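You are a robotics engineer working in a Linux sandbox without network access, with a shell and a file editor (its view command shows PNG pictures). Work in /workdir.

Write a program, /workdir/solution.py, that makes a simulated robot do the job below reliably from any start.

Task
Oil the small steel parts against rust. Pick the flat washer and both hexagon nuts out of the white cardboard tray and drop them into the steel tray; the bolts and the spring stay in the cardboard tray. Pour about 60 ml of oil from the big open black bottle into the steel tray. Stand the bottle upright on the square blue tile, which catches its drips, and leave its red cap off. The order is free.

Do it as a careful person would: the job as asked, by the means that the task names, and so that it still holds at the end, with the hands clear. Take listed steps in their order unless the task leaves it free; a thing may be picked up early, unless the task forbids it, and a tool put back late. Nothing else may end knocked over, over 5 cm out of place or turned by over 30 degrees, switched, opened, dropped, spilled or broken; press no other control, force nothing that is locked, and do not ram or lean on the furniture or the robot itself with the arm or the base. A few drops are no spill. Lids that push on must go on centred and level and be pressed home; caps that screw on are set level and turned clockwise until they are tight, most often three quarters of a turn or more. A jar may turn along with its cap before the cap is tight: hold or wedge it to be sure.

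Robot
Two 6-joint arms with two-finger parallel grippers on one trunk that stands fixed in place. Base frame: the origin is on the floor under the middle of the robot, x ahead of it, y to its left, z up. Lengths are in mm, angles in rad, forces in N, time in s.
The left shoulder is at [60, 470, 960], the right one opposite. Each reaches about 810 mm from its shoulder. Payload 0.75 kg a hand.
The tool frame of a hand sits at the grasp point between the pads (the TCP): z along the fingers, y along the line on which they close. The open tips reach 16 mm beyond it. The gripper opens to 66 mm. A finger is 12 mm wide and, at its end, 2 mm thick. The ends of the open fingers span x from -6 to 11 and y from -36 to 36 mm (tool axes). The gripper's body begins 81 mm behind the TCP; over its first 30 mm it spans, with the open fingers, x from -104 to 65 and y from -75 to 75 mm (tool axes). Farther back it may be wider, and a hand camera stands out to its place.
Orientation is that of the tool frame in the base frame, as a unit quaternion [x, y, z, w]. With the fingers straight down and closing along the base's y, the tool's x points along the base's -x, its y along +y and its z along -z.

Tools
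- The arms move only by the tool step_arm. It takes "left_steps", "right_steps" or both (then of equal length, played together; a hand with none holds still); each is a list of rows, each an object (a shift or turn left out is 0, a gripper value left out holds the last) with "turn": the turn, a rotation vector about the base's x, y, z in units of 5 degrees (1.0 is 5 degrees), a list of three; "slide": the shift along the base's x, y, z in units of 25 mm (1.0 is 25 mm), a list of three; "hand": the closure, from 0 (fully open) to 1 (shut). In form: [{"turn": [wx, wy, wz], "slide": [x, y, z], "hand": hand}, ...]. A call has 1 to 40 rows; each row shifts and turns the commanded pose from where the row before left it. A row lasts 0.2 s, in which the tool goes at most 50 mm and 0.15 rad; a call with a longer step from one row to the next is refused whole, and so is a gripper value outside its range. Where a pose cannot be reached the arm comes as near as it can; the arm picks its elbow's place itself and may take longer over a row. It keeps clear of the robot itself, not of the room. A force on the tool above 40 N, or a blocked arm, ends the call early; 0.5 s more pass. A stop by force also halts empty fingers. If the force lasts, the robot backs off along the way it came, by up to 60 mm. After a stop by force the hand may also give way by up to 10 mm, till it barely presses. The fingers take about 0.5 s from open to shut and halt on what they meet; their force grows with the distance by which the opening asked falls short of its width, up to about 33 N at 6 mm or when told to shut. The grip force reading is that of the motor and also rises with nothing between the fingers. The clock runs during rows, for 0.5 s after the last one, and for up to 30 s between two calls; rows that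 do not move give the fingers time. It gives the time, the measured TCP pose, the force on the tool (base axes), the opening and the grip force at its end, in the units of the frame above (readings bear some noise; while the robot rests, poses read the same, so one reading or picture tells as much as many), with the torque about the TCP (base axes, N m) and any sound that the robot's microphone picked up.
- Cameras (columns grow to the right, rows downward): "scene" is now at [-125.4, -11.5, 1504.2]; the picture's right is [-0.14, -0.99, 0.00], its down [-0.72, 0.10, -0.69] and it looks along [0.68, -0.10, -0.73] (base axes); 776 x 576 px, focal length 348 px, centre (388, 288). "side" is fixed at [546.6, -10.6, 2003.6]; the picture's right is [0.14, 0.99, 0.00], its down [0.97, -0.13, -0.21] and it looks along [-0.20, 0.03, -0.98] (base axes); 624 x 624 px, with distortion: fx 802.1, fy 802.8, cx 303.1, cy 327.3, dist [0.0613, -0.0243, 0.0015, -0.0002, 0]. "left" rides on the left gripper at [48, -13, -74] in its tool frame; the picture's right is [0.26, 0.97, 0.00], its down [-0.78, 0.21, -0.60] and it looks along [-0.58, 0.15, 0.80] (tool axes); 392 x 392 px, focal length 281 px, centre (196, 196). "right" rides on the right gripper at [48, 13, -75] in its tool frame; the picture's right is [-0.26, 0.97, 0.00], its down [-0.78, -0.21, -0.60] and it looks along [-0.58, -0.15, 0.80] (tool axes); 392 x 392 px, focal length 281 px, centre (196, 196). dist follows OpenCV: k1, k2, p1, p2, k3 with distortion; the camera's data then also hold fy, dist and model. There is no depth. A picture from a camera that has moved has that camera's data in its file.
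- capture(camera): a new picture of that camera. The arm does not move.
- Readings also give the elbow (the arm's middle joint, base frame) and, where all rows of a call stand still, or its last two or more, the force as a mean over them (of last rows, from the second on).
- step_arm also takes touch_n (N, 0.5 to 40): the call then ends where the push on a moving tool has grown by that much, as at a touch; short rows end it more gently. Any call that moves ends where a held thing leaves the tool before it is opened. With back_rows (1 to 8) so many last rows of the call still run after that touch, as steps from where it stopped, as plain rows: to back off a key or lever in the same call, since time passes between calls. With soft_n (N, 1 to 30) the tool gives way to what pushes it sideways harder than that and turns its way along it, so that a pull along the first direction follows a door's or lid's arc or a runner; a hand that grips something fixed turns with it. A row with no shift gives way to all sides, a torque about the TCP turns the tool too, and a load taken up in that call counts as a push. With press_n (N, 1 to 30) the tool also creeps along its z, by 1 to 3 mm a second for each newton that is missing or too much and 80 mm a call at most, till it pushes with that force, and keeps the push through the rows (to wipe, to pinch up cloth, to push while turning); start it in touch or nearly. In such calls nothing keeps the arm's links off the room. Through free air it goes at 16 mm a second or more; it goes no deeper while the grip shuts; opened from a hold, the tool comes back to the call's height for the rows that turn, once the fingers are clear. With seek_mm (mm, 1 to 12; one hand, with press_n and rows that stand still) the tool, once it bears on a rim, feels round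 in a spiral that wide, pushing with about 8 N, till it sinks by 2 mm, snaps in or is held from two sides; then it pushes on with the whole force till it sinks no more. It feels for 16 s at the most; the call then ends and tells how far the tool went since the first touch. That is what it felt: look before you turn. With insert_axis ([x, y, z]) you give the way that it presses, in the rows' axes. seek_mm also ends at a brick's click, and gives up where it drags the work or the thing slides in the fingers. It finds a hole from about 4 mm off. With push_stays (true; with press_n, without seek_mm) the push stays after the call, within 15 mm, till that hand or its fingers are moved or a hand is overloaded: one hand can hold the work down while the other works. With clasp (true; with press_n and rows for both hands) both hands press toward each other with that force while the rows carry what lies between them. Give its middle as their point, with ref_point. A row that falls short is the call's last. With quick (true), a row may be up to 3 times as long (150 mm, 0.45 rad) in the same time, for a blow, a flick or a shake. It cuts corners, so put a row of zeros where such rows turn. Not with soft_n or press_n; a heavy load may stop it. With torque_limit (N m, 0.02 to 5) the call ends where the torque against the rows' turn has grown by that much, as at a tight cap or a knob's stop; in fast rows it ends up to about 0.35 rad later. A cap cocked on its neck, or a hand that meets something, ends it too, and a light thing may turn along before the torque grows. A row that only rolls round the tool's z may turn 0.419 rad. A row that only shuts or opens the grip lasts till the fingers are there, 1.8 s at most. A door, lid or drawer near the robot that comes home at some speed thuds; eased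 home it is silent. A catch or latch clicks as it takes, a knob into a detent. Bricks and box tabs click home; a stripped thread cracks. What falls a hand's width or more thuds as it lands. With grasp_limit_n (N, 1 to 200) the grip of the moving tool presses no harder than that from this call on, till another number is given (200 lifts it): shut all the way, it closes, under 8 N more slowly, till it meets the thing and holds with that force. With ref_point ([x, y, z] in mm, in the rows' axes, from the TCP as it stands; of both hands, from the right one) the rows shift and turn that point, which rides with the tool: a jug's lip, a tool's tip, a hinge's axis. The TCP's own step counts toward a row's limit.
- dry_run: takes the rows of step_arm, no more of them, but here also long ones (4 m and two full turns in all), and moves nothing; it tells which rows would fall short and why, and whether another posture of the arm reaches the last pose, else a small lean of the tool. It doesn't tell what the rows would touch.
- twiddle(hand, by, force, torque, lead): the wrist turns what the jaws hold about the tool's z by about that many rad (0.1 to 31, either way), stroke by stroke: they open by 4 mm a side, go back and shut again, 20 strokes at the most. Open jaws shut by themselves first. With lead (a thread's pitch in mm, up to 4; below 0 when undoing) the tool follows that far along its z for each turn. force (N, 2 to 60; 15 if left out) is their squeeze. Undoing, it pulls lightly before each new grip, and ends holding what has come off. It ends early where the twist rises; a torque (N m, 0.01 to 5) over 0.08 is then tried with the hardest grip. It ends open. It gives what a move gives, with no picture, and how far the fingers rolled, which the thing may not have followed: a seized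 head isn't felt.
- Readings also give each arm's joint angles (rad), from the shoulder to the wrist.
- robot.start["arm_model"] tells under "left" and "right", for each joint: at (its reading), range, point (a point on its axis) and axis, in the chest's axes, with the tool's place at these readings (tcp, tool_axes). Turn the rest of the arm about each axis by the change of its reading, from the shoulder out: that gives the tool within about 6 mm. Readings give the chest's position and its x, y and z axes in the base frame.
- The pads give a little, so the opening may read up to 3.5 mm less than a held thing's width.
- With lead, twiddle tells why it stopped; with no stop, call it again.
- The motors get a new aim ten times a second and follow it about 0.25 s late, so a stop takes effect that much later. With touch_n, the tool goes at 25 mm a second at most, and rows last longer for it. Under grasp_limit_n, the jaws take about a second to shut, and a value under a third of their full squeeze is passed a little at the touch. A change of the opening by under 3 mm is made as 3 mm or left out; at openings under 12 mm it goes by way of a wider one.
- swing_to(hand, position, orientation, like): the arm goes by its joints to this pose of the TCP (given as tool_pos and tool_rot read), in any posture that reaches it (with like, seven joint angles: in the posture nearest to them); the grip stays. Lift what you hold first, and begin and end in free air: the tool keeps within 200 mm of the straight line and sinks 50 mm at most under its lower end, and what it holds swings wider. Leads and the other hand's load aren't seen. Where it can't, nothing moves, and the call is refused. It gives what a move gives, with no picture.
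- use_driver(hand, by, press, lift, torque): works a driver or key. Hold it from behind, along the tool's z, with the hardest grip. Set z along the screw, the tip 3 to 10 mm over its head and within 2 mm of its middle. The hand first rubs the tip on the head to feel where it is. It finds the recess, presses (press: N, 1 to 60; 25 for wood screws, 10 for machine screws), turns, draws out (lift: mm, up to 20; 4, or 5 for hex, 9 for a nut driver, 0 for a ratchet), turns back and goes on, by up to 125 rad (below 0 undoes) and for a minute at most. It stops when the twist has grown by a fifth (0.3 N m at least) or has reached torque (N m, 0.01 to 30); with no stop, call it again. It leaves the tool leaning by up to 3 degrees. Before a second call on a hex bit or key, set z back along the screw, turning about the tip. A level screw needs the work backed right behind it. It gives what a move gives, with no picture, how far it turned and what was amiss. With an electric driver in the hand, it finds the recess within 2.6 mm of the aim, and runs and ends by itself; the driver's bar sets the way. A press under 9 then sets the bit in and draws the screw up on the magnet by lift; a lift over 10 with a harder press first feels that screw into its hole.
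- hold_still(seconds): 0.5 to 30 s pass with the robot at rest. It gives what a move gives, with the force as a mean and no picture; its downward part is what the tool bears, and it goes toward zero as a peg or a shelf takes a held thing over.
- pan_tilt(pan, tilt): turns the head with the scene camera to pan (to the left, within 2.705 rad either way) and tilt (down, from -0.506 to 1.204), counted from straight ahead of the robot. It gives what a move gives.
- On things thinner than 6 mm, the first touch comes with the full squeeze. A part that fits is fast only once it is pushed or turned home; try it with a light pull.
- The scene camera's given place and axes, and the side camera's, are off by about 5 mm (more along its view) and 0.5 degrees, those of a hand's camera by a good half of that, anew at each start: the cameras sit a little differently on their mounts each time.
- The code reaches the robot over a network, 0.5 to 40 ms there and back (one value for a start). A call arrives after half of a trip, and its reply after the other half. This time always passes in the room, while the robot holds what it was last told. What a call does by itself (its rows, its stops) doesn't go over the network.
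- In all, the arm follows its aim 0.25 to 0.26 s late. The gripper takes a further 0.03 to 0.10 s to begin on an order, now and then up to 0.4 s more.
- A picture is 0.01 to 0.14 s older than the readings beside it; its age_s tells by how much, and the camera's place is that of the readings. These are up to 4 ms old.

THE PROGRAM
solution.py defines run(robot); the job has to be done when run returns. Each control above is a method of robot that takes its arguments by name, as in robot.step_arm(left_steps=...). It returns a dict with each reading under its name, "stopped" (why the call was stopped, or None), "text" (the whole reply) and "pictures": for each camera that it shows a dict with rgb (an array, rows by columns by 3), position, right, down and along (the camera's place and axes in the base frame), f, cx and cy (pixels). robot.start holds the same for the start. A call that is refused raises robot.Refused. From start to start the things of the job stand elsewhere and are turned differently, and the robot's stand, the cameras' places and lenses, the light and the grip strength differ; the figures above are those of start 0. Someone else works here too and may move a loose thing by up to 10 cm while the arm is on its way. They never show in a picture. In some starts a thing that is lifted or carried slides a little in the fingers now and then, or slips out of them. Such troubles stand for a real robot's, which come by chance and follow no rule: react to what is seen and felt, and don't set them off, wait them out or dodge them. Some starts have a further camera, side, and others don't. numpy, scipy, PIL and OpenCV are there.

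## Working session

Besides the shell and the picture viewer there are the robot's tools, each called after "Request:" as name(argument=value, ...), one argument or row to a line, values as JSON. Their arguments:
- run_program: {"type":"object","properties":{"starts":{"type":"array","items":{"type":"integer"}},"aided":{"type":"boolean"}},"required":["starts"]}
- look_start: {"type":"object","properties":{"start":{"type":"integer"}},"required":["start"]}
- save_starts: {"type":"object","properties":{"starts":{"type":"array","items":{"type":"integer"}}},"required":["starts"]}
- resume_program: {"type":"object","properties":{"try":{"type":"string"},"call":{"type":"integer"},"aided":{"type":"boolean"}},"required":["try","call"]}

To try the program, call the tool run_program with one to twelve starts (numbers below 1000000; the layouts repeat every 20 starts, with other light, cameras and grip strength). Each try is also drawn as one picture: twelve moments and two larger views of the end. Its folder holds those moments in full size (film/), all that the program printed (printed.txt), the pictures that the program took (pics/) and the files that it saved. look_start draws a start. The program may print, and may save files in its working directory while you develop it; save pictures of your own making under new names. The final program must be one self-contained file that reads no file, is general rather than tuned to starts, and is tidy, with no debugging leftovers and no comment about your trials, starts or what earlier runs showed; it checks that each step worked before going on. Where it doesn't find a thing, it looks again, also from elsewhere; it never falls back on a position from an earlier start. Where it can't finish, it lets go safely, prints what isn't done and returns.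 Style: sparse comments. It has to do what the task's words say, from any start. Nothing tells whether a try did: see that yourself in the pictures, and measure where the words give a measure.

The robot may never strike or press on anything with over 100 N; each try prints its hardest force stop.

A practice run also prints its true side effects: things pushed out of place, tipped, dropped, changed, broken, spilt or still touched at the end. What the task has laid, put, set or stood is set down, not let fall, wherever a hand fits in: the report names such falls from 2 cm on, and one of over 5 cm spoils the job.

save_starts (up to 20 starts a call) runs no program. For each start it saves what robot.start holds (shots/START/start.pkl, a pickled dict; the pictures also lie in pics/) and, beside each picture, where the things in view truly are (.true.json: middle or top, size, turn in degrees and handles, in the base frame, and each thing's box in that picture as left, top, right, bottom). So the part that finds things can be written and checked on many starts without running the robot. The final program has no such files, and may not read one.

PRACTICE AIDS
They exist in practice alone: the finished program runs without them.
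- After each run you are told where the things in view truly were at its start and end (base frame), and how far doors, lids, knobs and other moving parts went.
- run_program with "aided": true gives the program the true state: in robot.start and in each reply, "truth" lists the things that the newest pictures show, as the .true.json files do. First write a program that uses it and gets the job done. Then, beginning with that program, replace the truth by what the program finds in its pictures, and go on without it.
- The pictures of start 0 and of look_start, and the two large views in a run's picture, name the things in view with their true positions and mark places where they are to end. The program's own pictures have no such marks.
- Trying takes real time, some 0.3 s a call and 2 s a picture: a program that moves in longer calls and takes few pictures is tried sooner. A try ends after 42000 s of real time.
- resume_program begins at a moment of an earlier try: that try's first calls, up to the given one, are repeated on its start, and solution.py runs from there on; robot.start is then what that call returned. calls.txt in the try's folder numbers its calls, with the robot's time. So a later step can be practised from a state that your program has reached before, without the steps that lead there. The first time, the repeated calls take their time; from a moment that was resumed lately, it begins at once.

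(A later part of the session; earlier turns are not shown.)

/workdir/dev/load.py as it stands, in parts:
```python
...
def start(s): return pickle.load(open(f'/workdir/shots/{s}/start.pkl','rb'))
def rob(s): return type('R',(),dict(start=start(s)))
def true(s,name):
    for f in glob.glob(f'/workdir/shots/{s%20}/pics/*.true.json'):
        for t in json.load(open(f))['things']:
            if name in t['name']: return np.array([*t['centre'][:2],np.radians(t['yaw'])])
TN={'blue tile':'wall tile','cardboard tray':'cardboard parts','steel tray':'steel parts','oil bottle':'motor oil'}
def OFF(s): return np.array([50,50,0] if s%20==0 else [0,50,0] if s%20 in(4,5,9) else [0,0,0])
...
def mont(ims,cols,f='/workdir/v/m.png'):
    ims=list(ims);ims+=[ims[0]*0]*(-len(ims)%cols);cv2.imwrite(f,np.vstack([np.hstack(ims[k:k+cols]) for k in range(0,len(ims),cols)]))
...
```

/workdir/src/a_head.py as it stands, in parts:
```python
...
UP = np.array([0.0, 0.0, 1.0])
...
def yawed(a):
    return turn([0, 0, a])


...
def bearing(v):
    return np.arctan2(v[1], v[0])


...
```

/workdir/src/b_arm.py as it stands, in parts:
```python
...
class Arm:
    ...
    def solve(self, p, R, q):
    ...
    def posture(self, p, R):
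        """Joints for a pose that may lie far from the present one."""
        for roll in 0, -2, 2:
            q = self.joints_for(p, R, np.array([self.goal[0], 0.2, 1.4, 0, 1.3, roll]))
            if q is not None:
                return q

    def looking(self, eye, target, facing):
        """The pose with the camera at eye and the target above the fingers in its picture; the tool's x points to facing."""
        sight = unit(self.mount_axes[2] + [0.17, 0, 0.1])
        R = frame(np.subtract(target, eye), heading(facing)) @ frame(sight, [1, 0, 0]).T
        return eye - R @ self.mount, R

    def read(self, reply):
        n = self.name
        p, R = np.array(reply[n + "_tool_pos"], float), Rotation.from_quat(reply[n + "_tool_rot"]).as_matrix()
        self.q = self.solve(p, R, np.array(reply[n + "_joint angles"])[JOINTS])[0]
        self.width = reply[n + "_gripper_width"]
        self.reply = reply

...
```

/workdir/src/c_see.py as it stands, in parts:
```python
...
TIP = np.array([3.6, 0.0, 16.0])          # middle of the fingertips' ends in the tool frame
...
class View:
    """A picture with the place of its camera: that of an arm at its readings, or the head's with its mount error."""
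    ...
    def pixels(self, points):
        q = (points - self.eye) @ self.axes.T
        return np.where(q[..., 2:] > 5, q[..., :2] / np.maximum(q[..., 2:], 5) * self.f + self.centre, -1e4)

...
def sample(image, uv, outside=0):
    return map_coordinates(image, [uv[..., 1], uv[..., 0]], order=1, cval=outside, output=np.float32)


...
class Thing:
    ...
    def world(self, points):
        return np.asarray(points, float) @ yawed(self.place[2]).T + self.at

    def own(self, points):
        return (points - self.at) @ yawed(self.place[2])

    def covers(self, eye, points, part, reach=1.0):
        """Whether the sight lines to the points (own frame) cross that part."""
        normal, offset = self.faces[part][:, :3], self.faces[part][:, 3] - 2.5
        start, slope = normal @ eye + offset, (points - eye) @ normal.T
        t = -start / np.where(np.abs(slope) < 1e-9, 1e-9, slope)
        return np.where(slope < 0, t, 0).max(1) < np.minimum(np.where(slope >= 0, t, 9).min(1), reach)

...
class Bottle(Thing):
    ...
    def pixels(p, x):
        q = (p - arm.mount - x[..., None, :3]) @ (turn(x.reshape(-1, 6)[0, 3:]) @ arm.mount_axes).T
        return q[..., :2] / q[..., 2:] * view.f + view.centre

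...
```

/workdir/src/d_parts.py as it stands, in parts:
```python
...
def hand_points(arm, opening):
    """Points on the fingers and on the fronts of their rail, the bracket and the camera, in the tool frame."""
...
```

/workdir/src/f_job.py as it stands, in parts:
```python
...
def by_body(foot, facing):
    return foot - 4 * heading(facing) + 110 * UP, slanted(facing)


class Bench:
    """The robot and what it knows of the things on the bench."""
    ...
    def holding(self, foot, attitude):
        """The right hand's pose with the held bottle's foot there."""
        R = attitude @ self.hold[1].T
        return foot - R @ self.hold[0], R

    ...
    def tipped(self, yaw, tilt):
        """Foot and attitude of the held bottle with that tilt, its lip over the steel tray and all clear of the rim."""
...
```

View /workdir/v/m.png

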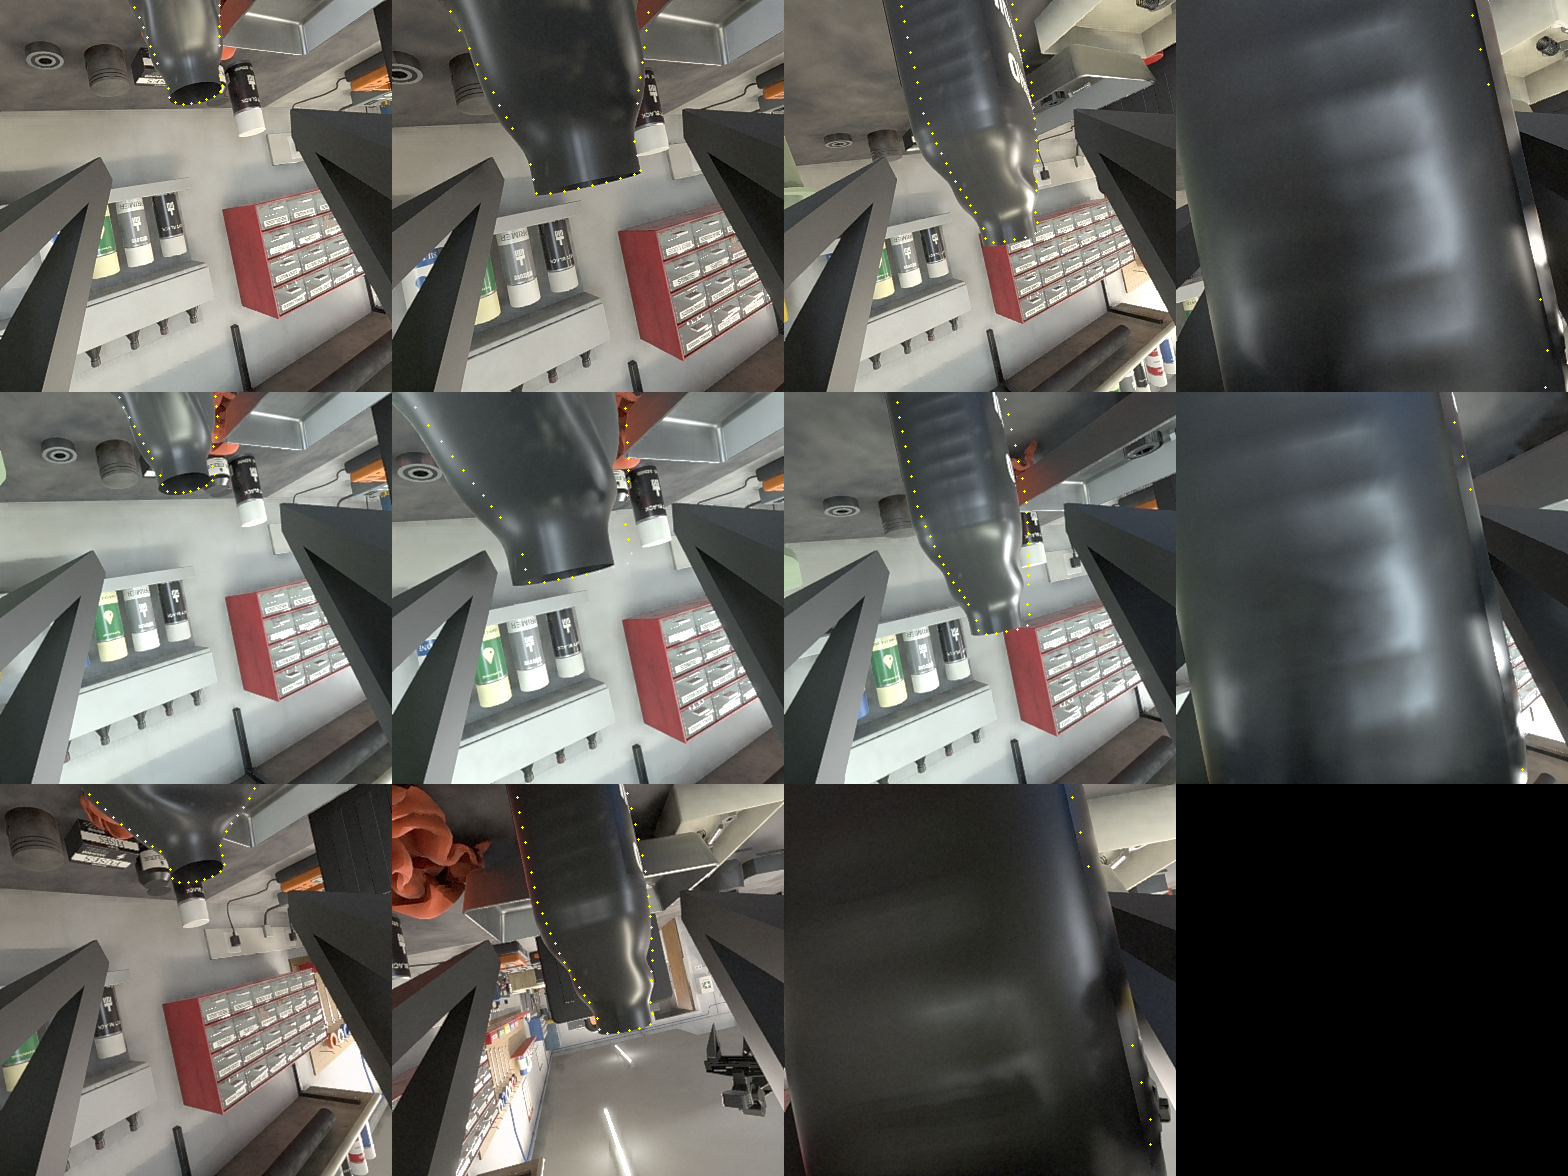

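```bash
cd /workdir && for r in 016_start0 016_start2; do echo $r; grep -v '^tilt' runs/$r/out.txt | awk '/stays blue/{f=1} /^pre/{f=0} f||/TRUE|carry|TROUB/' | cut -c1-175; done
```

```text
016_start0
TRUE start bottle-tile [176.  39. 107.] yaw 32.0 tilt 0 | est [176.1  38.2] 32.3
carry    t=109.2 r p=[ 364.9 -128.3 1144.8] err=[ 0.  -0.7 -1.8] [-0.1  0.6 -0.2] F=[12.8 13.   3.3] S=8.3 w=33.6 q=[0.83, -0.21, 1.79, 0.06, 0.62, -0.06] 
stays blue tile 0.261 0.262 [-2.1  0.6 -0. ] -0.3 [-2.5  0.5 -1.6]
d13      t=111.5 r p=[ 362.5 -127.8 1142. ] err=[-0.2 -0.8 -1.6] [-0.4  0.4  0.2] F=[13.9 12.   4.4] S=8.0 w=33.6 q=[0.84, -0.21, 1.8, 0.06, 0.61, -0.06] 
d10      t=112.4 r p=[ 362.2 -126.7 1140.3] err=[-0.6  0.3 -0.3] [-0.1  0.1  0.3] F=[12.3 13.   5. ] S=8.6 w=33.6 q=[0.84, -0.21, 1.81, 0.05, 0.59, -0.06] 
d7       t=113.3 r p=[ 362.2 -127.2 1136.6] err=[-0.5 -0.2 -0.9] [-0.  -0.   0.1] F=[12.4 11.8  4.4] S=7.9 w=33.6 q=[0.84, -0.21, 1.82, 0.05, 0.58, -0.06] 
d4.0     t=114.2 r p=[ 362.1 -126.8 1135.3] err=[-0.6  0.3  0.7] [ 0.1 -0.   0.2] F=[ 9.6 12.7  5.4] S=8.6 w=33.6 q=[0.84, -0.21, 1.83, 0.06, 0.57, -0.06] 
d2.5     t=115.2 r p=[ 363.2 -126.8 1135.2] err=[0.4 0.3 2.1] [ 0.1 -0.5 -0.2] F=[11.1 10.3  3.5] S=6.5 w=33.6 q=[0.85, -0.21, 1.83, 0.03, 0.56, -0.04] 
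d2.5     t=116.1 r p=[ 362.6 -126.5 1133.8] err=[-0.1  0.6  0.7] [ 0.3 -0.1 -0.3] F=[ 9.1 12.1  3.4] S=7.2 w=33.6 q=[0.85, -0.21, 1.83, 0.04, 0.56, -0.04] 
d1.0     t=117.0 r p=[ 361.9 -126.3 1132.6] err=[-0.9  0.8  1.1] [ 0.2 -0.1  0.2] F=[ 9.2 12.7  3.3] S=7.3 w=33.6 q=[0.84, -0.21, 1.84, 0.05, 0.56, -0.06] 
d-0.5    t=117.9 r p=[ 361.6 -126.7 1132.7] err=[-1.2  0.4  2.7] [ 0.2 -0.3  0.2] F=[12.  12.4  7.2] S=11.0 w=33.6 q=[0.84, -0.22, 1.84, 0.05, 0.55, -0.06] 
d-0.5    t=118.9 r p=[ 362.1 -126.9 1132.7] err=[-0.6  0.2  2.6] [ 0.6 -0.4 -0.1] F=[10.2 10.9  7.1] S=10.3 w=33.6 q=[0.85, -0.22, 1.85, 0.05, 0.54, -0.05] 
d-0.5    t=119.8 r p=[ 361.9 -126.7 1132.7] err=[-0.8  0.4  2.6] [ 0.6 -0.4  0.1] F=[3.4 5.1 1.1] S=3.8 w=33.1 q=[0.84, -0.22, 1.85, 0.05, 0.54, -0.06] 
d-2.0    t=120.7 r p=[ 362.6 -127.8 1132.6] err=[-0.1 -0.7  4. ] [ 0.7 -0.2 -0.4] F=[3.  1.2 5.1] S=5.4 w=32.8 q=[0.84, -0.22, 1.85, 0.05, 0.54, -0.05] 
d-2.0    t=121.6 r p=[ 361.9 -126.7 1132.7] err=[-0.9  0.4  4.2] [ 0.6 -0.4  0.2] F=[-2.9  0.3 -0.4] S=0.3 w=32.8 q=[0.84, -0.22, 1.85, 0.06, 0.55, -0.06] 
d-2.0    t=122.5 r p=[ 361.9 -126.8 1132.7] err=[-0.9  0.3  4.2] [ 0.7 -0.3  0.3] F=[0.9 4.1 6.7] S=8.3 w=32.8 q=[0.84, -0.22, 1.85, 0.06, 0.54, -0.07] 
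d-3.5    t=123.5 r p=[ 363.4 -127.8 1132.6] err=[ 0.6 -0.7  5.5] [ 1.  -0.3 -0.5] F=[ 5.5  5.1 14. ] S=15.2 w=33.3 q=[0.84, -0.22, 1.85, 0.05, 0.54, -0.04] 
True
TRUE on tile bottle-tile [ -3.   0. 115.] yaw 49.0 tilt 0 | est [1.7 3. ] 40.0
TRUE held bottle-tile [ -2.   0. 116.] yaw 49.0 tilt 0 | est [ 1.4 -0.5] 50.2
carry    t=150.7 r p=[ 554.7   47.9 1071.1] err=[-3.3  5.1 -8.1] [0.6 0.5 0.1] F=[12.6 20.6  0.2] S=2.7 w=55.4 q=[0.99, 0.8, 0.79, -1.19, 0.7, 0.08] 
TRUE tipped bottle-tile [189. 177. 158.] yaw 50.0 tilt 64 | est [ 1.4 -0.5] 50.2
carry    t=353.1 r p=[ 556.1   44.7 1085.8] err=[-1.9  2.   6.5] [ 0.7 -0.2  0.3] F=[ 9.9 16.3 -4.9] S=-3.3 w=55.4 q=[0.99, 0.78, 0.78, -1.17, 0.7, 0.05] 
carry    t=376.0 r p=[ 360.6 -134.  1045.9] err=[-1.1 -7.4  1.9] [-0.4 -0.4 -0.2] F=[ 1.6 -0.2  7.7] S=7.0 w=55.4 q=[0.83, -0.18, 2.09, 0.11, 0.28, -0.14] 
stays blue tile 0.359 0.359 [-0.6 -0.6 -0. ] -0.3 [-0.1 -0.5 -0. ]
d13      t=377.9 r p=[ 360.9 -130.  1041.4] err=[-0.3 -2.8  0.3] [-0.  -0.1 -0.3] F=[1.8 0.1 7. ] S=6.5 w=55.4 q=[0.84, -0.16, 2.09, 0.11, 0.26, -0.13] 
d10      t=378.9 r p=[ 359.8 -128.  1037.5] err=[-1.3 -0.9 -0.6] [-0.2 -0.   0.1] F=[ 1.2 -0.8  6. ] S=4.9 w=55.4 q=[0.84, -0.15, 2.1, 0.12, 0.25, -0.15] 
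d7       t=379.8 r p=[ 360.3 -126.3 1035.6] err=[-0.8  0.9  0.5] [-0.2 -0.1  0.1] F=[2.5 0.3 7.3] S=7.2 w=55.4 q=[0.85, -0.15, 2.1, 0.11, 0.24, -0.14] 
d4.0     t=380.7 r p=[ 358.8 -125.7 1031.8] err=[-2.4  1.5 -0.2] [0.3 0.3 0.6] F=[0.  2.2 7.5] S=7.2 w=55.4 q=[0.84, -0.14, 2.11, 0.19, 0.23, -0.21] 
d2.5     t=381.6 r p=[ 360.9 -127.3 1029.9] err=[-0.2 -0.1 -0.7] [ 0.  -0.2  0.1] F=[2.4 0.9 6.8] S=6.8 w=55.4 q=[0.84, -0.14, 2.11, 0.15, 0.22, -0.17] 
d1.0     t=382.6 r p=[ 361.  -127.2 1029.6] err=[-0.2 -0.1  0.6] [-0.1 -0.2 -0. ] F=[-0.1  1.1  5.5] S=4.8 w=55.4 q=[0.84, -0.14, 2.11, 0.13, 0.22, -0.15] 
d-0.5    t=383.5 r p=[ 360.8 -126.8 1028.1] err=[-0.4  0.3  0.6] [ 0.2 -0.2  0. ] F=[-3.1 -0.3  3.4] S=2.4 w=55.4 q=[0.84, -0.14, 2.12, 0.15, 0.21, -0.17] 
d-2.0    t=384.4 r p=[ 360.9 -126.4 1028. ] err=[-0.3  0.8  1.9] [ 0.3 -0.2  0.2] F=[-1.2 -0.9  8.1] S=5.7 w=55.4 q=[0.84, -0.14, 2.12, 0.17, 0.21, -0.19] 
d-2.0    t=385.3 r p=[ 360.9 -126.4 1028. ] err=[-0.2  0.8  1.9] [ 0.3 -0.1  0.1] F=[1.2 1.  9. ] S=8.4 w=55.4 q=[0.84, -0.14, 2.12, 0.16, 0.21, -0.18] 
d-2.0    t=386.2 r p=[ 361.  -126.4 1028. ] err=[-0.1  0.8  1.9] [ 0.3 -0.1  0.1] F=[0.9 0.9 9. ] S=8.5 w=55.4 q=[0.84, -0.14, 2.12, 0.16, 0.21, -0.18] 
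d-3.5    t=387.2 r p=[ 361.5 -126.4 1028. ] err=[0.4 0.8 3.5] [ 0.4  0.  -0.4] F=[-0.8 -2.3  9.6] S=6.8 w=55.4 q=[0.85, -0.14, 2.12, 0.13, 0.21, -0.15] 
d-3.5    t=388.1 r p=[ 361.5 -125.9 1027.8] err=[0.4 1.3 3.3] [ 0.5 -0.3  0.1] F=[ 1.7 -1.2 11. ] S=10.3 w=55.4 q=[0.84, -0.13, 2.12, 0.17, 0.2, -0.19] 
d-3.5    t=389.0 r p=[ 361.7 -126.1 1028. ] err=[0.5 1.  3.4] [ 0.6 -0.4 -0.4] F=[ 0.1 -0.6 11.4] S=10.2 w=55.4 q=[0.85, -0.14, 2.12, 0.13, 0.2, -0.14] 
TROUBLE the right arm cannot reach [ 361. -127. 1023.]
016_start2
TRUE start bottle-tile [173.  17. 107.] yaw 41.0 tilt 0 | est [172.2  17. ] 41.8
TRUE on tile bottle-tile [173.  17. 107.] yaw 41.0 tilt 0 | est [170.7  19.1] 39.7
TRUE held bottle-tile [172.  20. 108.] yaw 41.0 tilt 1 | est [172.8  18.5] 45.8
carry    t=128.8 r p=[ 501.4  -13.2 1058.8] err=[ -2.3   2.3 -20.9] [-1.   2.7  0.1] F=[3.3 1.5 2.6] S=4.0 w=55.7 q=[1.0, 0.49, 1.33, -1.28, 0.77, 0.44] 
TRUE tipped bottle-tile [194. 172. 145.] yaw 44.0 tilt 64 | est [172.8  18.5] 45.8
carry    t=322.7 r p=[ 503.3  -15.9 1080.2] err=[-0.4 -0.3  0.5] [ 0.3  0.3 -0.3] F=[ -1.2   0.5 -11.3] S=-11.5 w=55.4 q=[1.0, 0.47, 1.32, -1.31, 0.78, 0.46] 
carry    t=345.7 r p=[ 304.9 -186.6 1051.6] err=[-1.1 -2.8  6.6] [ 0.5 -1.3  0.5] F=[ 0.8 -0.2  7.4] S=6.5 w=55.4 q=[0.87, -0.46, 2.33, -0.12, 0.32, 0.29] 
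stays blue tile 0.261 0.261 [-1.4  1.4  0. ] 0.3 [-1.6  1.5  0. ]
d13      t=348.0 r p=[ 304.8 -183.9 1044.7] err=[ 0.1 -1.4  2.7] [ 0.  -0.4  0.2] F=[ 0.3 -1.4  6.4] S=4.9 w=55.4 q=[0.88, -0.44, 2.33, -0.14, 0.32, 0.33] 
d13      t=348.9 r p=[ 304.6 -182.7 1042.2] err=[-0.1 -0.2  0.2] [ 0. -0. -0.] F=[-1.4 -2.8  2.9] S=1.4 w=55.4 q=[0.88, -0.44, 2.33, -0.15, 0.32, 0.35] 
d10      t=349.9 r p=[ 303.8 -182.6 1039.6] err=[-0.9 -0.1  0.6] [ 0.1 -0.   0.2] F=[0.8 0.4 7.4] S=6.8 w=55.4 q=[0.88, -0.44, 2.34, -0.15, 0.31, 0.34] 
d7       t=350.8 r p=[ 303.9 -182.1 1036.6] err=[-0.7  0.4  0.6] [ 0.  -0.1  0.2] F=[ 0.5 -0.8  7.4] S=6.2 w=55.4 q=[0.88, -0.43, 2.35, -0.16, 0.3, 0.36] 
d4.0     t=351.7 r p=[ 303.7 -182.  1032.8] err=[-0.9  0.5 -0.2] [0.  0.1 0.5] F=[-1.9  1.4  6.5] S=5.3 w=55.4 q=[0.88, -0.42, 2.36, -0.15, 0.28, 0.34] 
d2.5     t=352.7 r p=[ 305.4 -182.4 1032.1] err=[0.7 0.1 0.6] [ 0.1  0.1 -0.2] F=[0.9 0.3 7.2] S=6.5 w=55.4 q=[0.88, -0.42, 2.36, -0.18, 0.28, 0.38] 
d1.0     t=353.6 r p=[ 305.4 -182.8 1030.7] err=[ 0.8 -0.3  0.7] [-0.1 -0.2 -0.3] F=[ 0.5 -0.1  5.2] S=5.1 w=55.4 q=[0.88, -0.42, 2.36, -0.22, 0.28, 0.42] 
d-0.5    t=354.5 r p=[ 305.4 -182.2 1030.3] err=[0.8 0.3 1.8] [-0.  -0.4 -0.2] F=[-0.7  2.1  8.5] S=8.1 w=55.3 q=[0.89, -0.42, 2.36, -0.23, 0.27, 0.43] 
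d-0.5    t=355.4 r p=[ 305.4 -181.7 1030.3] err=[0.7 0.8 1.8] [ 0.2 -0.3  0.3] F=[-0.1  2.4  8.8] S=8.7 w=55.3 q=[0.88, -0.42, 2.36, -0.18, 0.26, 0.38] 
d-0.5    t=356.4 r p=[ 305.5 -181.6 1030.3] err=[0.8 0.8 1.8] [ 0.3 -0.4  0.3] F=[1.8 3.6 6.4] S=9.0 w=55.4 q=[0.88, -0.42, 2.36, -0.19, 0.26, 0.38] 
d-2.0    t=357.3 r p=[ 305.5 -181.7 1030.1] err=[0.9 0.7 3.1] [ 0.6 -0.4 -0.1] F=[ 3.7  3.1 10.7] S=13.4 w=55.4 q=[0.88, -0.42, 2.37, -0.21, 0.25, 0.41] 
TRUE end bottle-tile [ -1.   2. 115.] yaw 42.0 tilt 0 | est [1.7 2. ] 45.8
```

```bash
cd /workdir && cat > dev/k3.py <<'EOF'
exec(open('/workdir/dev/load.py').read());exec(open('/workdir/src/f_job.py').read())
b=Bench(rob(0));r=b.right;D=np.radians
def jf(p,R,seed):
    q,e=r.solve(p,R,seed);return q if e<.3 else None
print('range',r.range.round(2).tolist())
print('side grasp: q6 at grasp(-6)/ pre110 / pre170, q5')
for tile in (306,-263),(307,-181),(306,-124),(362,-128),(367,-213),(400,-150),(335,-80),(420,-250):
    at=np.array([*tile,918.]);be=bearing(at-r.shoulder);row=[]
    for dH in -25,-20,-15,-10,0:
        p,R=by_body(at,be+D(dH));q=np.array([be,-.3,2,0,.5,0]);o=[]
        for d,z in (170,0),(110,0),(0,-6):
            q=jf(p-d*R[:,2]+z*UP,R,q)
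            if q is None: o.append(None);break
            o.append(q)
        row.append(' '.join('--' if q is None else f'{q[4]:.2f}' for q in o)+(f' e{o[0][2]:.2f} r{o[-1][3]:.1f}' if o[-1] is not None else ''))
    print(tile,round(np.degrees(be)),' | '.join(row))
print('pour: min elbow, min q6, max|q5|, range q7')
p,R=by_body(np.array([0,0,0.]),0);b.hold=(R.T@-p,R.T)
for off,tile in ((0,0),(306,-263)),((0,0),(307,-124)),((50,50),(362,-128)),((50,50),(367,-213)),((0,50),(310,-150)):
    b.tile.place[:2]=tile;b.steel.place[:]=490+off[0],80+off[1],0;row=[]
    for H in 30,35,40,45,50,55:
        q=np.array([.8,-.3,2,0,.5,0]);Q=[]
        for t in range(0,112,5):
            q=jf(*b.holding(*b.tipped(D(H),D(t))),q)
            if q is None: break
            Q.append(q)
        Q=np.array(Q);row.append(f'H{H} to{t} e{Q[:,2].min():.2f} w{Q[:,4].min():.2f} r{abs(Q[:,3]).max():.1f}')
    print(off,tile,' | '.join(row))
EOF
python3 dev/k3.py
```

```text
range [[-3.05, 3.05], [-1.82, 1.22], [0.03, 3.11], [-3.05, 3.05], [-1.83, 2.2], [-3.05, 3.05]]
side grasp: q6 at grasp(-6)/ pre110 / pre170, q5
(306, -263) 40 1.68 1.33 0.75 e2.22 r-1.0 | 1.65 1.24 0.65 e2.26 r-1.0 | 1.60 1.14 0.54 e2.29 r-0.9 | 1.52 1.01 0.44 e2.32 r-0.7 | 1.05 0.81 0.32 e2.33 r-0.0
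(307, -181) 49 1.38 1.09 0.66 e2.17 r-1.0 | 1.30 0.99 0.56 e2.21 r-1.0 | 1.20 0.88 0.45 e2.25 r-0.9 | 1.07 0.77 0.35 e2.27 r-0.8 | 0.88 0.65 0.24 e2.30 r-0.0
(306, -124) 55 1.22 0.98 0.62 e2.10 r-1.0 | 1.13 0.88 0.52 e2.15 r-1.0 | 1.02 0.77 0.42 e2.19 r-0.9 | 0.91 0.67 0.33 e2.22 r-0.8 | 0.77 0.57 0.22 e2.24 r-0.0
(362, -128) 49 1.14 0.92 0.61 e2.04 r-1.0 | 1.04 0.82 0.51 e2.09 r-1.0 | 0.93 0.71 0.41 e2.13 r-0.9 | 0.83 0.62 0.32 e2.16 r-0.7 | 0.71 0.52 0.22 e2.18 r-0.0
(367, -213) 40 1.30 1.04 0.64 e2.14 r-1.0 | 1.21 0.93 0.54 e2.18 r-1.0 | 1.11 0.83 0.44 e2.22 r-0.9 | 0.99 0.72 0.34 e2.25 r-0.8 | 0.83 0.61 0.23 e2.27 r-0.0
(400, -150) 43 1.11 0.91 0.60 e2.01 r-1.0 | 1.01 0.80 0.51 e2.07 r-1.0 | 0.91 0.70 0.41 e2.11 r-0.9 | 0.80 0.61 0.32 e2.14 r-0.7 | 0.70 0.51 0.23 e2.16 r-0.0
(335, -80) 55 1.09 0.89 0.60 e1.99 r-1.0 | 0.99 0.79 0.51 e2.04 r-1.0 | 0.88 0.69 0.41 e2.09 r-0.9 | 0.79 0.60 0.32 e2.12 r-0.7 | 0.68 0.50 0.23 e2.14 r-0.0
(420, -250) 31 1.23 0.99 0.62 e2.10 r-1.0 | 1.14 0.88 0.52 e2.15 r-1.0 | 1.03 0.78 0.42 e2.19 r-0.9 | 0.91 0.68 0.33 e2.22 r-0.8 | 0.78 0.57 0.22 e2.24 r-0.0
pour: min elbow, min q6, max|q5|, range q7
(0, 0) (306, -263) H30 to110 e1.09 w0.72 r1.9 | H35 to110 e1.15 w0.67 r1.9 | H40 to110 e1.19 w0.62 r2.0 | H45 to110 e1.22 w0.57 r2.0 | H50 to110 e1.24 w0.52 r2.1 | H55 to110 e1.24 w0.46 r2.2
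(0, 0) (307, -124) H30 to110 e1.09 w0.80 r1.9 | H35 to110 e1.15 w0.72 r1.9 | H40 to110 e1.19 w0.65 r2.0 | H45 to110 e1.22 w0.60 r2.0 | H50 to110 e1.24 w0.57 r2.1 | H55 to110 e1.24 w0.54 r2.2
(50, 50) (362, -128) H30 to55 e0.64 w0.69 r1.1 | H35 to110 e0.40 w0.63 r1.8 | H40 to110 e0.54 w0.58 r1.9 | H45 to110 e0.61 w0.56 r1.9 | H50 to110 e0.65 w0.56 r2.0 | H55 to110 e0.66 w0.56 r2.1
(50, 50) (367, -213) H30 to55 e0.73 w0.62 r1.1 | H35 to110 e0.40 w0.59 r1.8 | H40 to110 e0.54 w0.57 r1.9 | H45 to110 e0.61 w0.55 r1.9 | H50 to110 e0.65 w0.53 r2.0 | H55 to110 e0.66 w0.50 r2.1
(0, 50) (310, -150) H30 to110 e0.68 w0.77 r1.8 | H35 to110 e0.78 w0.70 r1.8 | H40 to110 e0.85 w0.63 r1.9 | H45 to110 e0.90 w0.59 r1.9 | H50 to110 e0.93 w0.57 r2.0 | H55 to110 e0.95 w0.55 r2.1
```

```bash
cd /workdir && cat > dev/k4.py <<'EOF'
exec(open('/workdir/dev/load.py').read());exec(open('/workdir/src/f_job.py').read())
b=Bench(rob(0));r=b.right;D=np.radians
spots=[(306,-263),(307,-181),(306,-124),(362,-128),(367,-213),(480,-164),(540,-90),(600,-65),(580,-217),(660,-100),(420,-60)]
for back,side,up in (40,0,420),(90,0,400),(60,-110,380),(60,110,380),(140,-110,360),(140,110,360),(200,0,350),(260,-90,320),(260,90,320):
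  for df in 180,140,220,0:
    row=[]
    for s in spots:
        at=np.array([*s,914.]);be=bearing(at-r.shoulder);r.goal[0]=be
        eye=at+yawed(be)@[-back,side,up]
        p,R=r.looking(eye,at+120*UP,be+D(df));q=r.posture(p,R)
        row.append('   --   ' if q is None else f'{q[2]:.1f}/{q[4]:.1f} ')
    print((back,side,up),df,''.join(row),round((p+R@TIP)[2]),np.linalg.norm((p+R@TIP-at)[:2]).round())
EOF
python3 dev/k4.py
```

```text
(40, 0, 420) 180    --      --      --      --      --      --      --      --      --      --      --    1235 21.0
(40, 0, 420) 140    --      --      --      --      --      --      --      --      --      --      --    1235 20.0
(40, 0, 420) 220    --      --      --      --      --      --      --      --      --      --      --    1234 25.0
(40, 0, 420) 0 1.5/1.6    --      --      --      --      --      --      --      --      --      --    1233 32.0
(90, 0, 400) 180    --      --      --      --      --      --      --      --      --      --      --    1220 54.0
(90, 0, 400) 140 1.2/2.1 1.0/2.1 0.7/2.1    --   0.9/2.1    --      --      --      --      --      --    1220 53.0
(90, 0, 400) 220    --      --      --      --      --      --      --      --      --      --      --    1218 58.0
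(90, 0, 400) 0 1.8/1.4 1.7/1.3 1.6/1.3 1.5/1.2 1.6/1.3 1.3/1.2    --      --   1.0/1.3    --   1.2/1.3  1216 65.0
(60, -110, 380) 180    --      --      --      --      --      --      --      --      --      --      --    1205 76.0
(60, -110, 380) 140    --      --      --      --      --      --      --      --      --      --      --    1204 80.0
(60, -110, 380) 220    --      --      --      --      --      --      --      --      --      --      --    1206 76.0
(60, -110, 380) 0 1.7/1.5 1.5/1.5 1.4/1.4 1.3/1.4 1.5/1.4    --      --      --      --      --      --    1201 87.0
(60, 110, 380) 180    --      --      --      --      --      --      --      --      --      --      --    1203 82.0
(60, 110, 380) 140 1.1/2.1    --      --      --      --      --      --      --      --      --      --    1205 78.0
(60, 110, 380) 220    --      --      --      --      --      --      --      --      --      --      --    1201 86.0
(60, 110, 380) 0 1.7/1.7 1.6/1.6 1.4/1.5 1.4/1.5 1.5/1.6 1.1/1.5    --      --   0.7/1.5    --   1.0/1.5  1203 81.0
(140, -110, 360) 180    --      --      --      --   1.1/2.2    --      --      --      --      --      --    1197 113.0
(140, -110, 360) 140    --   1.4/2.1 1.2/2.0 1.1/2.0 1.3/2.0 0.7/2.0    --      --      --      --      --    1195 114.0
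(140, -110, 360) 220 1.3/2.1 1.2/2.1 1.0/2.1 0.8/2.1 1.1/2.1    --      --      --      --      --      --    1196 113.0
(140, -110, 360) 0 2.0/1.5 1.9/1.2 1.9/1.1 1.8/1.1 1.9/1.2 1.7/1.0    --      --      --      --   1.6/1.0  1189 123.0
(140, 110, 360) 180 1.3/2.1 1.1/2.1 0.9/2.1 0.7/2.2 1.1/2.1    --      --      --      --      --      --    1194 117.0
(140, 110, 360) 140 1.5/1.8 1.4/1.8 1.2/1.8 1.1/1.8 1.3/1.8 0.7/1.9    --      --      --      --   0.5/2.0  1196 113.0
(140, 110, 360) 220    --      --      --      --      --      --      --      --      --      --      --    1191 120.0
(140, 110, 360) 0 2.0/1.8 2.0/1.5 1.9/1.4 1.8/1.3 1.9/1.4 1.7/1.2 1.4/1.1 1.1/1.1 1.5/1.1 0.9/1.1 1.6/1.1  1192 119.0
(200, 0, 350) 180 1.6/1.9 1.5/1.8 1.4/1.7 1.3/1.7 1.5/1.8 1.1/1.8    --      --   0.7/1.9    --   0.9/1.8  1191 129.0
(200, 0, 350) 140 1.8/1.9 1.7/1.7 1.6/1.6 1.6/1.5 1.7/1.6 1.4/1.5 1.0/1.5 0.3/1.7 1.2/1.5    --   1.3/1.5  1192 129.0
(200, 0, 350) 220 1.7/1.9 1.6/1.8 1.4/1.7 1.4/1.7 1.5/1.8 1.1/1.7 0.4/2.0    --   0.8/1.8    --   1.0/1.8  1189 133.0
(200, 0, 350) 0    --   2.2/1.1 2.2/0.9 2.2/0.8 2.2/1.0 2.0/0.6 1.8/0.5 1.6/0.5 1.9/0.6 1.5/0.5 2.0/0.6  1184 138.0
(260, -90, 320) 180    --   1.7/2.0 1.7/1.9 1.6/1.8 1.7/1.9 1.5/1.7 1.1/1.7 0.7/1.7 1.3/1.7 0.3/1.8 1.4/1.7  1180 189.0
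(260, -90, 320) 140    --   1.9/2.0 1.9/1.9 1.8/1.8 1.9/2.0 1.7/1.6 1.4/1.5 1.1/1.5 1.5/1.6 0.9/1.5 1.6/1.6  1179 190.0
(260, -90, 320) 220 1.8/1.9 1.8/1.7 1.7/1.6 1.7/1.5 1.8/1.6 1.5/1.5 1.2/1.5 0.9/1.5 1.4/1.4 0.7/1.6 1.5/1.5  1177 192.0
(260, -90, 320) 0 2.3/1.3 2.4/1.8 2.4/1.1 2.3/0.8 2.4/1.5 2.3/0.5 2.1/0.3 1.9/0.3 2.2/0.4 1.8/0.3 2.2/0.4  1169 197.0
(260, 90, 320) 180 1.8/2.0 1.7/1.8 1.7/1.7 1.6/1.6 1.7/1.7 1.4/1.6 1.1/1.6 0.7/1.7 1.2/1.6    --   1.4/1.6  1177 192.0
(260, 90, 320) 140 2.0/1.9 2.0/1.3 1.9/1.2 1.9/1.2 2.0/1.3 1.8/1.1 1.5/1.1 1.3/1.1 1.6/1.1 1.1/1.1 1.7/1.1  1180 189.0
(260, 90, 320) 220    --   1.7/2.0 1.7/1.9 1.6/1.8 1.7/1.9 1.5/1.7 1.1/1.7 0.8/1.7 1.3/1.7 0.4/1.8 1.4/1.7  1173 194.0
(260, 90, 320) 0    --   2.4/1.9 2.4/1.6 2.4/1.3 2.4/1.8 2.3/1.0 2.1/0.7 1.9/0.6 2.2/0.8 1.8/0.6 2.2/0.9  1172 195.0
```

```bash
cd /workdir && python3 - <<'EOF'
exec(open('/workdir/dev/load.py').read())
import json
def things(s):
    out={}
    for f in glob.glob(f'/workdir/shots/{s}/pics/*.true.json'):
        for t in json.load(open(f))['things']: out[t['name']+str(np.round(t['centre'][:2],-1))]=t
    return list(out.values())
print(things(1)[0])
ims=[]
for s in range(20):
    m=np.full((450,380,3),255,np.uint8)
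    px=lambda p:np.int32(np.column_stack([(300-p[:,1])/2,(1000-p[:,0])/2]))
    for t in things(s):
        if 'size' not in t or t['centre'][2]<900 or t['centre'][2]>1150: continue
        a,b_,_=np.array(t['size'])/2;c=np.array([[a,b_,0],[-a,b_,0],[-a,-b_,0],[a,-b_,0]])@yawed(np.radians(t.get('yaw',0))).T+t['centre']
        col=(0,0,255) if 'motor oil' in t['name'] else (255,0,0) if 'wall tile' in t['name'] else (0,0,0)
        cv2.polylines(m,[px(c)],True,col,1)
    B,Tt=true(s,'motor oil'),true(s,'wall tile')
    for k in np.linspace(0,1,6): cv2.circle(m,tuple(px(np.array([B+k*(Tt-B)]))[0]),31,(0,180,0))
    cv2.putText(m,str(s),(5,15),0,.5,(0,0,0));ims.append(m[100:400])
mont(ims,5)
EOF
```

```text
{'name': 'M10 washer', 'centre': [320.0, 129.0, 915.0], 'size': [28.0, 28.0, 2.0], 'yaw': -83.0, 'tilt': 0, 'foot_top_z': [914.0, 916.0]}
```

View /workdir/v/m.png

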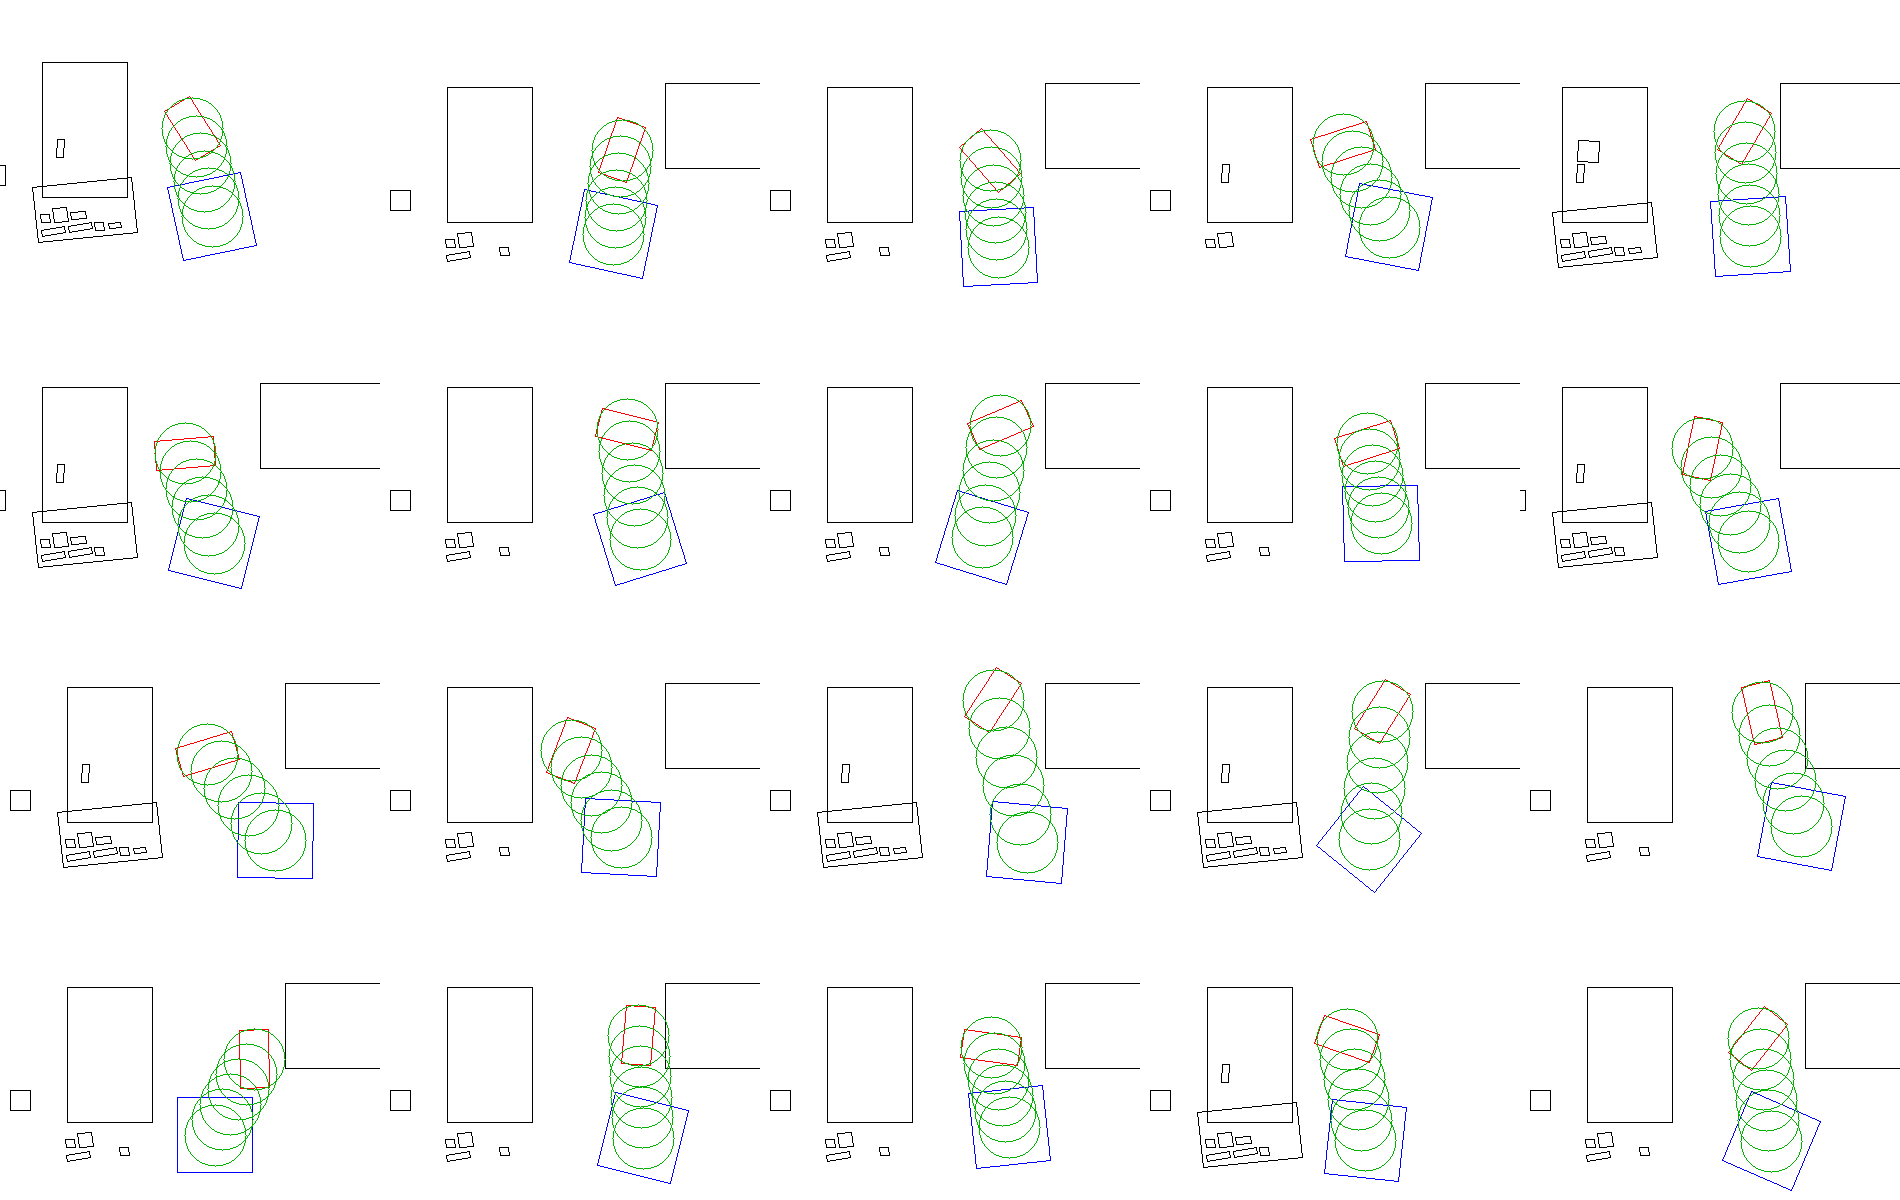

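```bash
cd /workdir && cat > dev/k5.py <<'EOF'
exec(open('/workdir/dev/load.py').read());exec(open('/workdir/src/f_job.py').read())
D=np.radians;res={}
fs=[]
for s in list(range(20)):
    p=start(s)['pictures']['left'];b=Bench(rob(s));fs.append((round(p['f']),p['rgb'].shape[:2],b.left.mount.round().tolist()))
print(fs)
for s in 0,2,4,7:
  b=Bench(rob(s));l,r=b.left,b.right
  b.steel.place[:]=np.array([490,80,0])+OFF(s);b.tile.place[:]=true(s,'wall tile')
  p,R=by_body(np.array([0,0,0.]),0);b.hold=(R.T@-p,R.T)
  obst=[];bots=[]
  for t in 45,60,75,93:
    foot,att=b.tipped(D(45),D(t));pp,RR=b.holding(foot,att)
    obst+=[np.vstack(b.bottle.parts)@att.T+foot,hand_points(r,55)[::5]@RR.T+pp]
  obst=np.vstack(obst)
  x,y=np.meshgrid(np.arange(-120,121,8.),np.arange(-70,71,7.));g=b.steel.world(np.column_stack([x.ravel(),y.ravel(),0*x.ravel()+44]))
  pic=start(s)['pictures']['left'];hp=hand_points(l,66)[::3]
  for ex,ey,ez,tx,ty,fa in itertools.product((-120,-80,-40),(90,120,150),(270,310),(-10,20,50),(-30,0,30),(90,110,135,160)):
    eye=b.steel.at+[ex,ey,ez];l.goal[0]=-.5
    p,R=l.looking(eye,b.steel.at+[tx,ty,44],D(fa));key=(ex,ey,ez,tx,ty,fa)
    if s and key not in res: continue
    if s==0 or 1:
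        q=l.posture(p,R)
        if q is None or q[2]<.45: res.pop(key,None);continue
    l.q=q;l.width=66;v=View(pic,l)
    vis=sample(v.free,v.pixels(g))>.9
    top=g+(eye-g)*(41/(eye[2]-954));o=b.steel.own(top);vis&=(abs(o[:,0])<132)&(abs(o[:,1])<82)
    for part in 0,1: vis&=~b.bottle.covers((eye-foot)@att,(g-foot)@att,part)
    h=hp@R.T+p;gap=np.linalg.norm(h[:,None]-obst[None,::4],axis=2).min()
    res.setdefault(key,[]).append((vis.mean(),gap,h[:,1].max()-OFF(s)[1],q[2]))
out=sorted(((np.min(v,0)[0],np.min(v,0)[1],np.max(v,0)[2],np.min(v,0)[3],k) for k,v in res.items() if len(v)==4),reverse=True)
for o in out[:25]: print(np.round(o[:4],2),o[4])
print([o for o in out if o[4]==(-120,150,270,-10,0,135)])
EOF
time python3 dev/k5.py
```

```text
[(281, (392, 392), [47.0, -13.0, -73.0]), (281, (392, 392), [48.0, -13.0, -74.0]), (281, (392, 392), [48.0, -13.0, -74.0]), (281, (392, 392), [48.0, -13.0, -74.0]), (281, (392, 392), [48.0, -13.0, -74.0]), (281, (392, 392), [48.0, -13.0, -74.0]), (281, (392, 392), [47.0, -13.0, -74.0]), (281, (392, 392), [47.0, -13.0, -74.0]), (281, (392, 392), [47.0, -13.0, -74.0]), (281, (392, 392), [48.0, -13.0, -74.0]), (281, (392, 392), [47.0, -13.0, -74.0]), (281, (392, 392), [48.0, -13.0, -74.0]), (281, (392, 392), [47.0, -13.0, -74.0]), (281, (392, 392), [48.0, -13.0, -74.0]), (281, (392, 392), [48.0, -13.0, -74.0]), (281, (392, 392), [48.0, -13.0, -74.0]), (281, (392, 392), [48.0, -13.0, -74.0]), (281, (392, 392), [48.0, -13.0, -74.0]), (281, (392, 392), [48.0, -14.0, -74.0]), (281, (392, 392), [47.0, -13.0, -74.0])]
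[  1.    84.41 271.08   0.63] (-120, 120, 310, -10, 30, 160)
[  1.    79.16 268.73   0.71] (-120, 120, 310, -10, 0, 160)
[  0.98  74.02 270.66   0.97] (-120, 120, 270, -10, 30, 160)
[  0.98  70.4  267.8    1.03] (-120, 120, 270, -10, 0, 160)
[  0.96  62.3  268.71   0.49] (-80, 120, 270, -10, 30, 160)
[  0.96  56.92 265.11   0.6 ] (-80, 120, 270, -10, 0, 160)
[  0.95  52.63 242.62   0.8 ] (-120, 90, 270, -10, 30, 160)
[  0.95 105.88 298.73   0.81] (-120, 150, 310, -10, 30, 160)
[  0.95 102.87 295.85   0.86] (-120, 150, 310, -10, 0, 160)
[  0.95  92.77 294.29   1.13] (-120, 150, 270, -10, 0, 160)
[  0.95  50.08 240.66   0.88] (-120, 90, 270, -10, 0, 160)
[  0.95  82.66 242.32   0.46] (-120, 120, 310, 20, 30, 135)
[  0.95  60.3  211.83   0.79] (-120, 120, 310, -10, -30, 90)
[  0.95  71.47 213.63   0.67] (-120, 120, 310, 20, -30, 110)
[  0.95  95.61 297.8    1.09] (-120, 150, 270, -10, 30, 160)
[  0.94  81.74 291.1    0.78] (-80, 150, 270, -10, 0, 160)
[  0.94  79.01 270.06   0.77] (-120, 120, 310, 20, 0, 160)
[  0.94  74.45 265.85   0.78] (-120, 120, 310, -10, -30, 160)
[  0.94  59.05 212.     0.87] (-120, 120, 310, 20, -30, 90)
[  0.94  35.43 211.28   1.1 ] (-120, 120, 270, -10, -30, 90)
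[  0.94  85.52 295.11   0.71] (-80, 150, 270, -10, 30, 160)
[  0.93  36.13 182.59   0.51] (-120, 90, 310, -10, -30, 90)
[  0.93 100.19 292.62   0.91] (-120, 150, 310, -10, -30, 160)
[  0.93 111.51 272.38   0.63] (-120, 150, 310, -10, 30, 135)
[  0.93  82.85 242.35   0.54] (-120, 120, 310, 20, 0, 135)
[(np.float64(0.8755760368663594), np.float64(100.0414592545775), np.float64(271.76370629080236), np.float64(1.0052509940575873), (-120, 150, 270, -10, 0, 135))]
real	0m18.695s
user	0m18.578s
sys	0m0.117s
```

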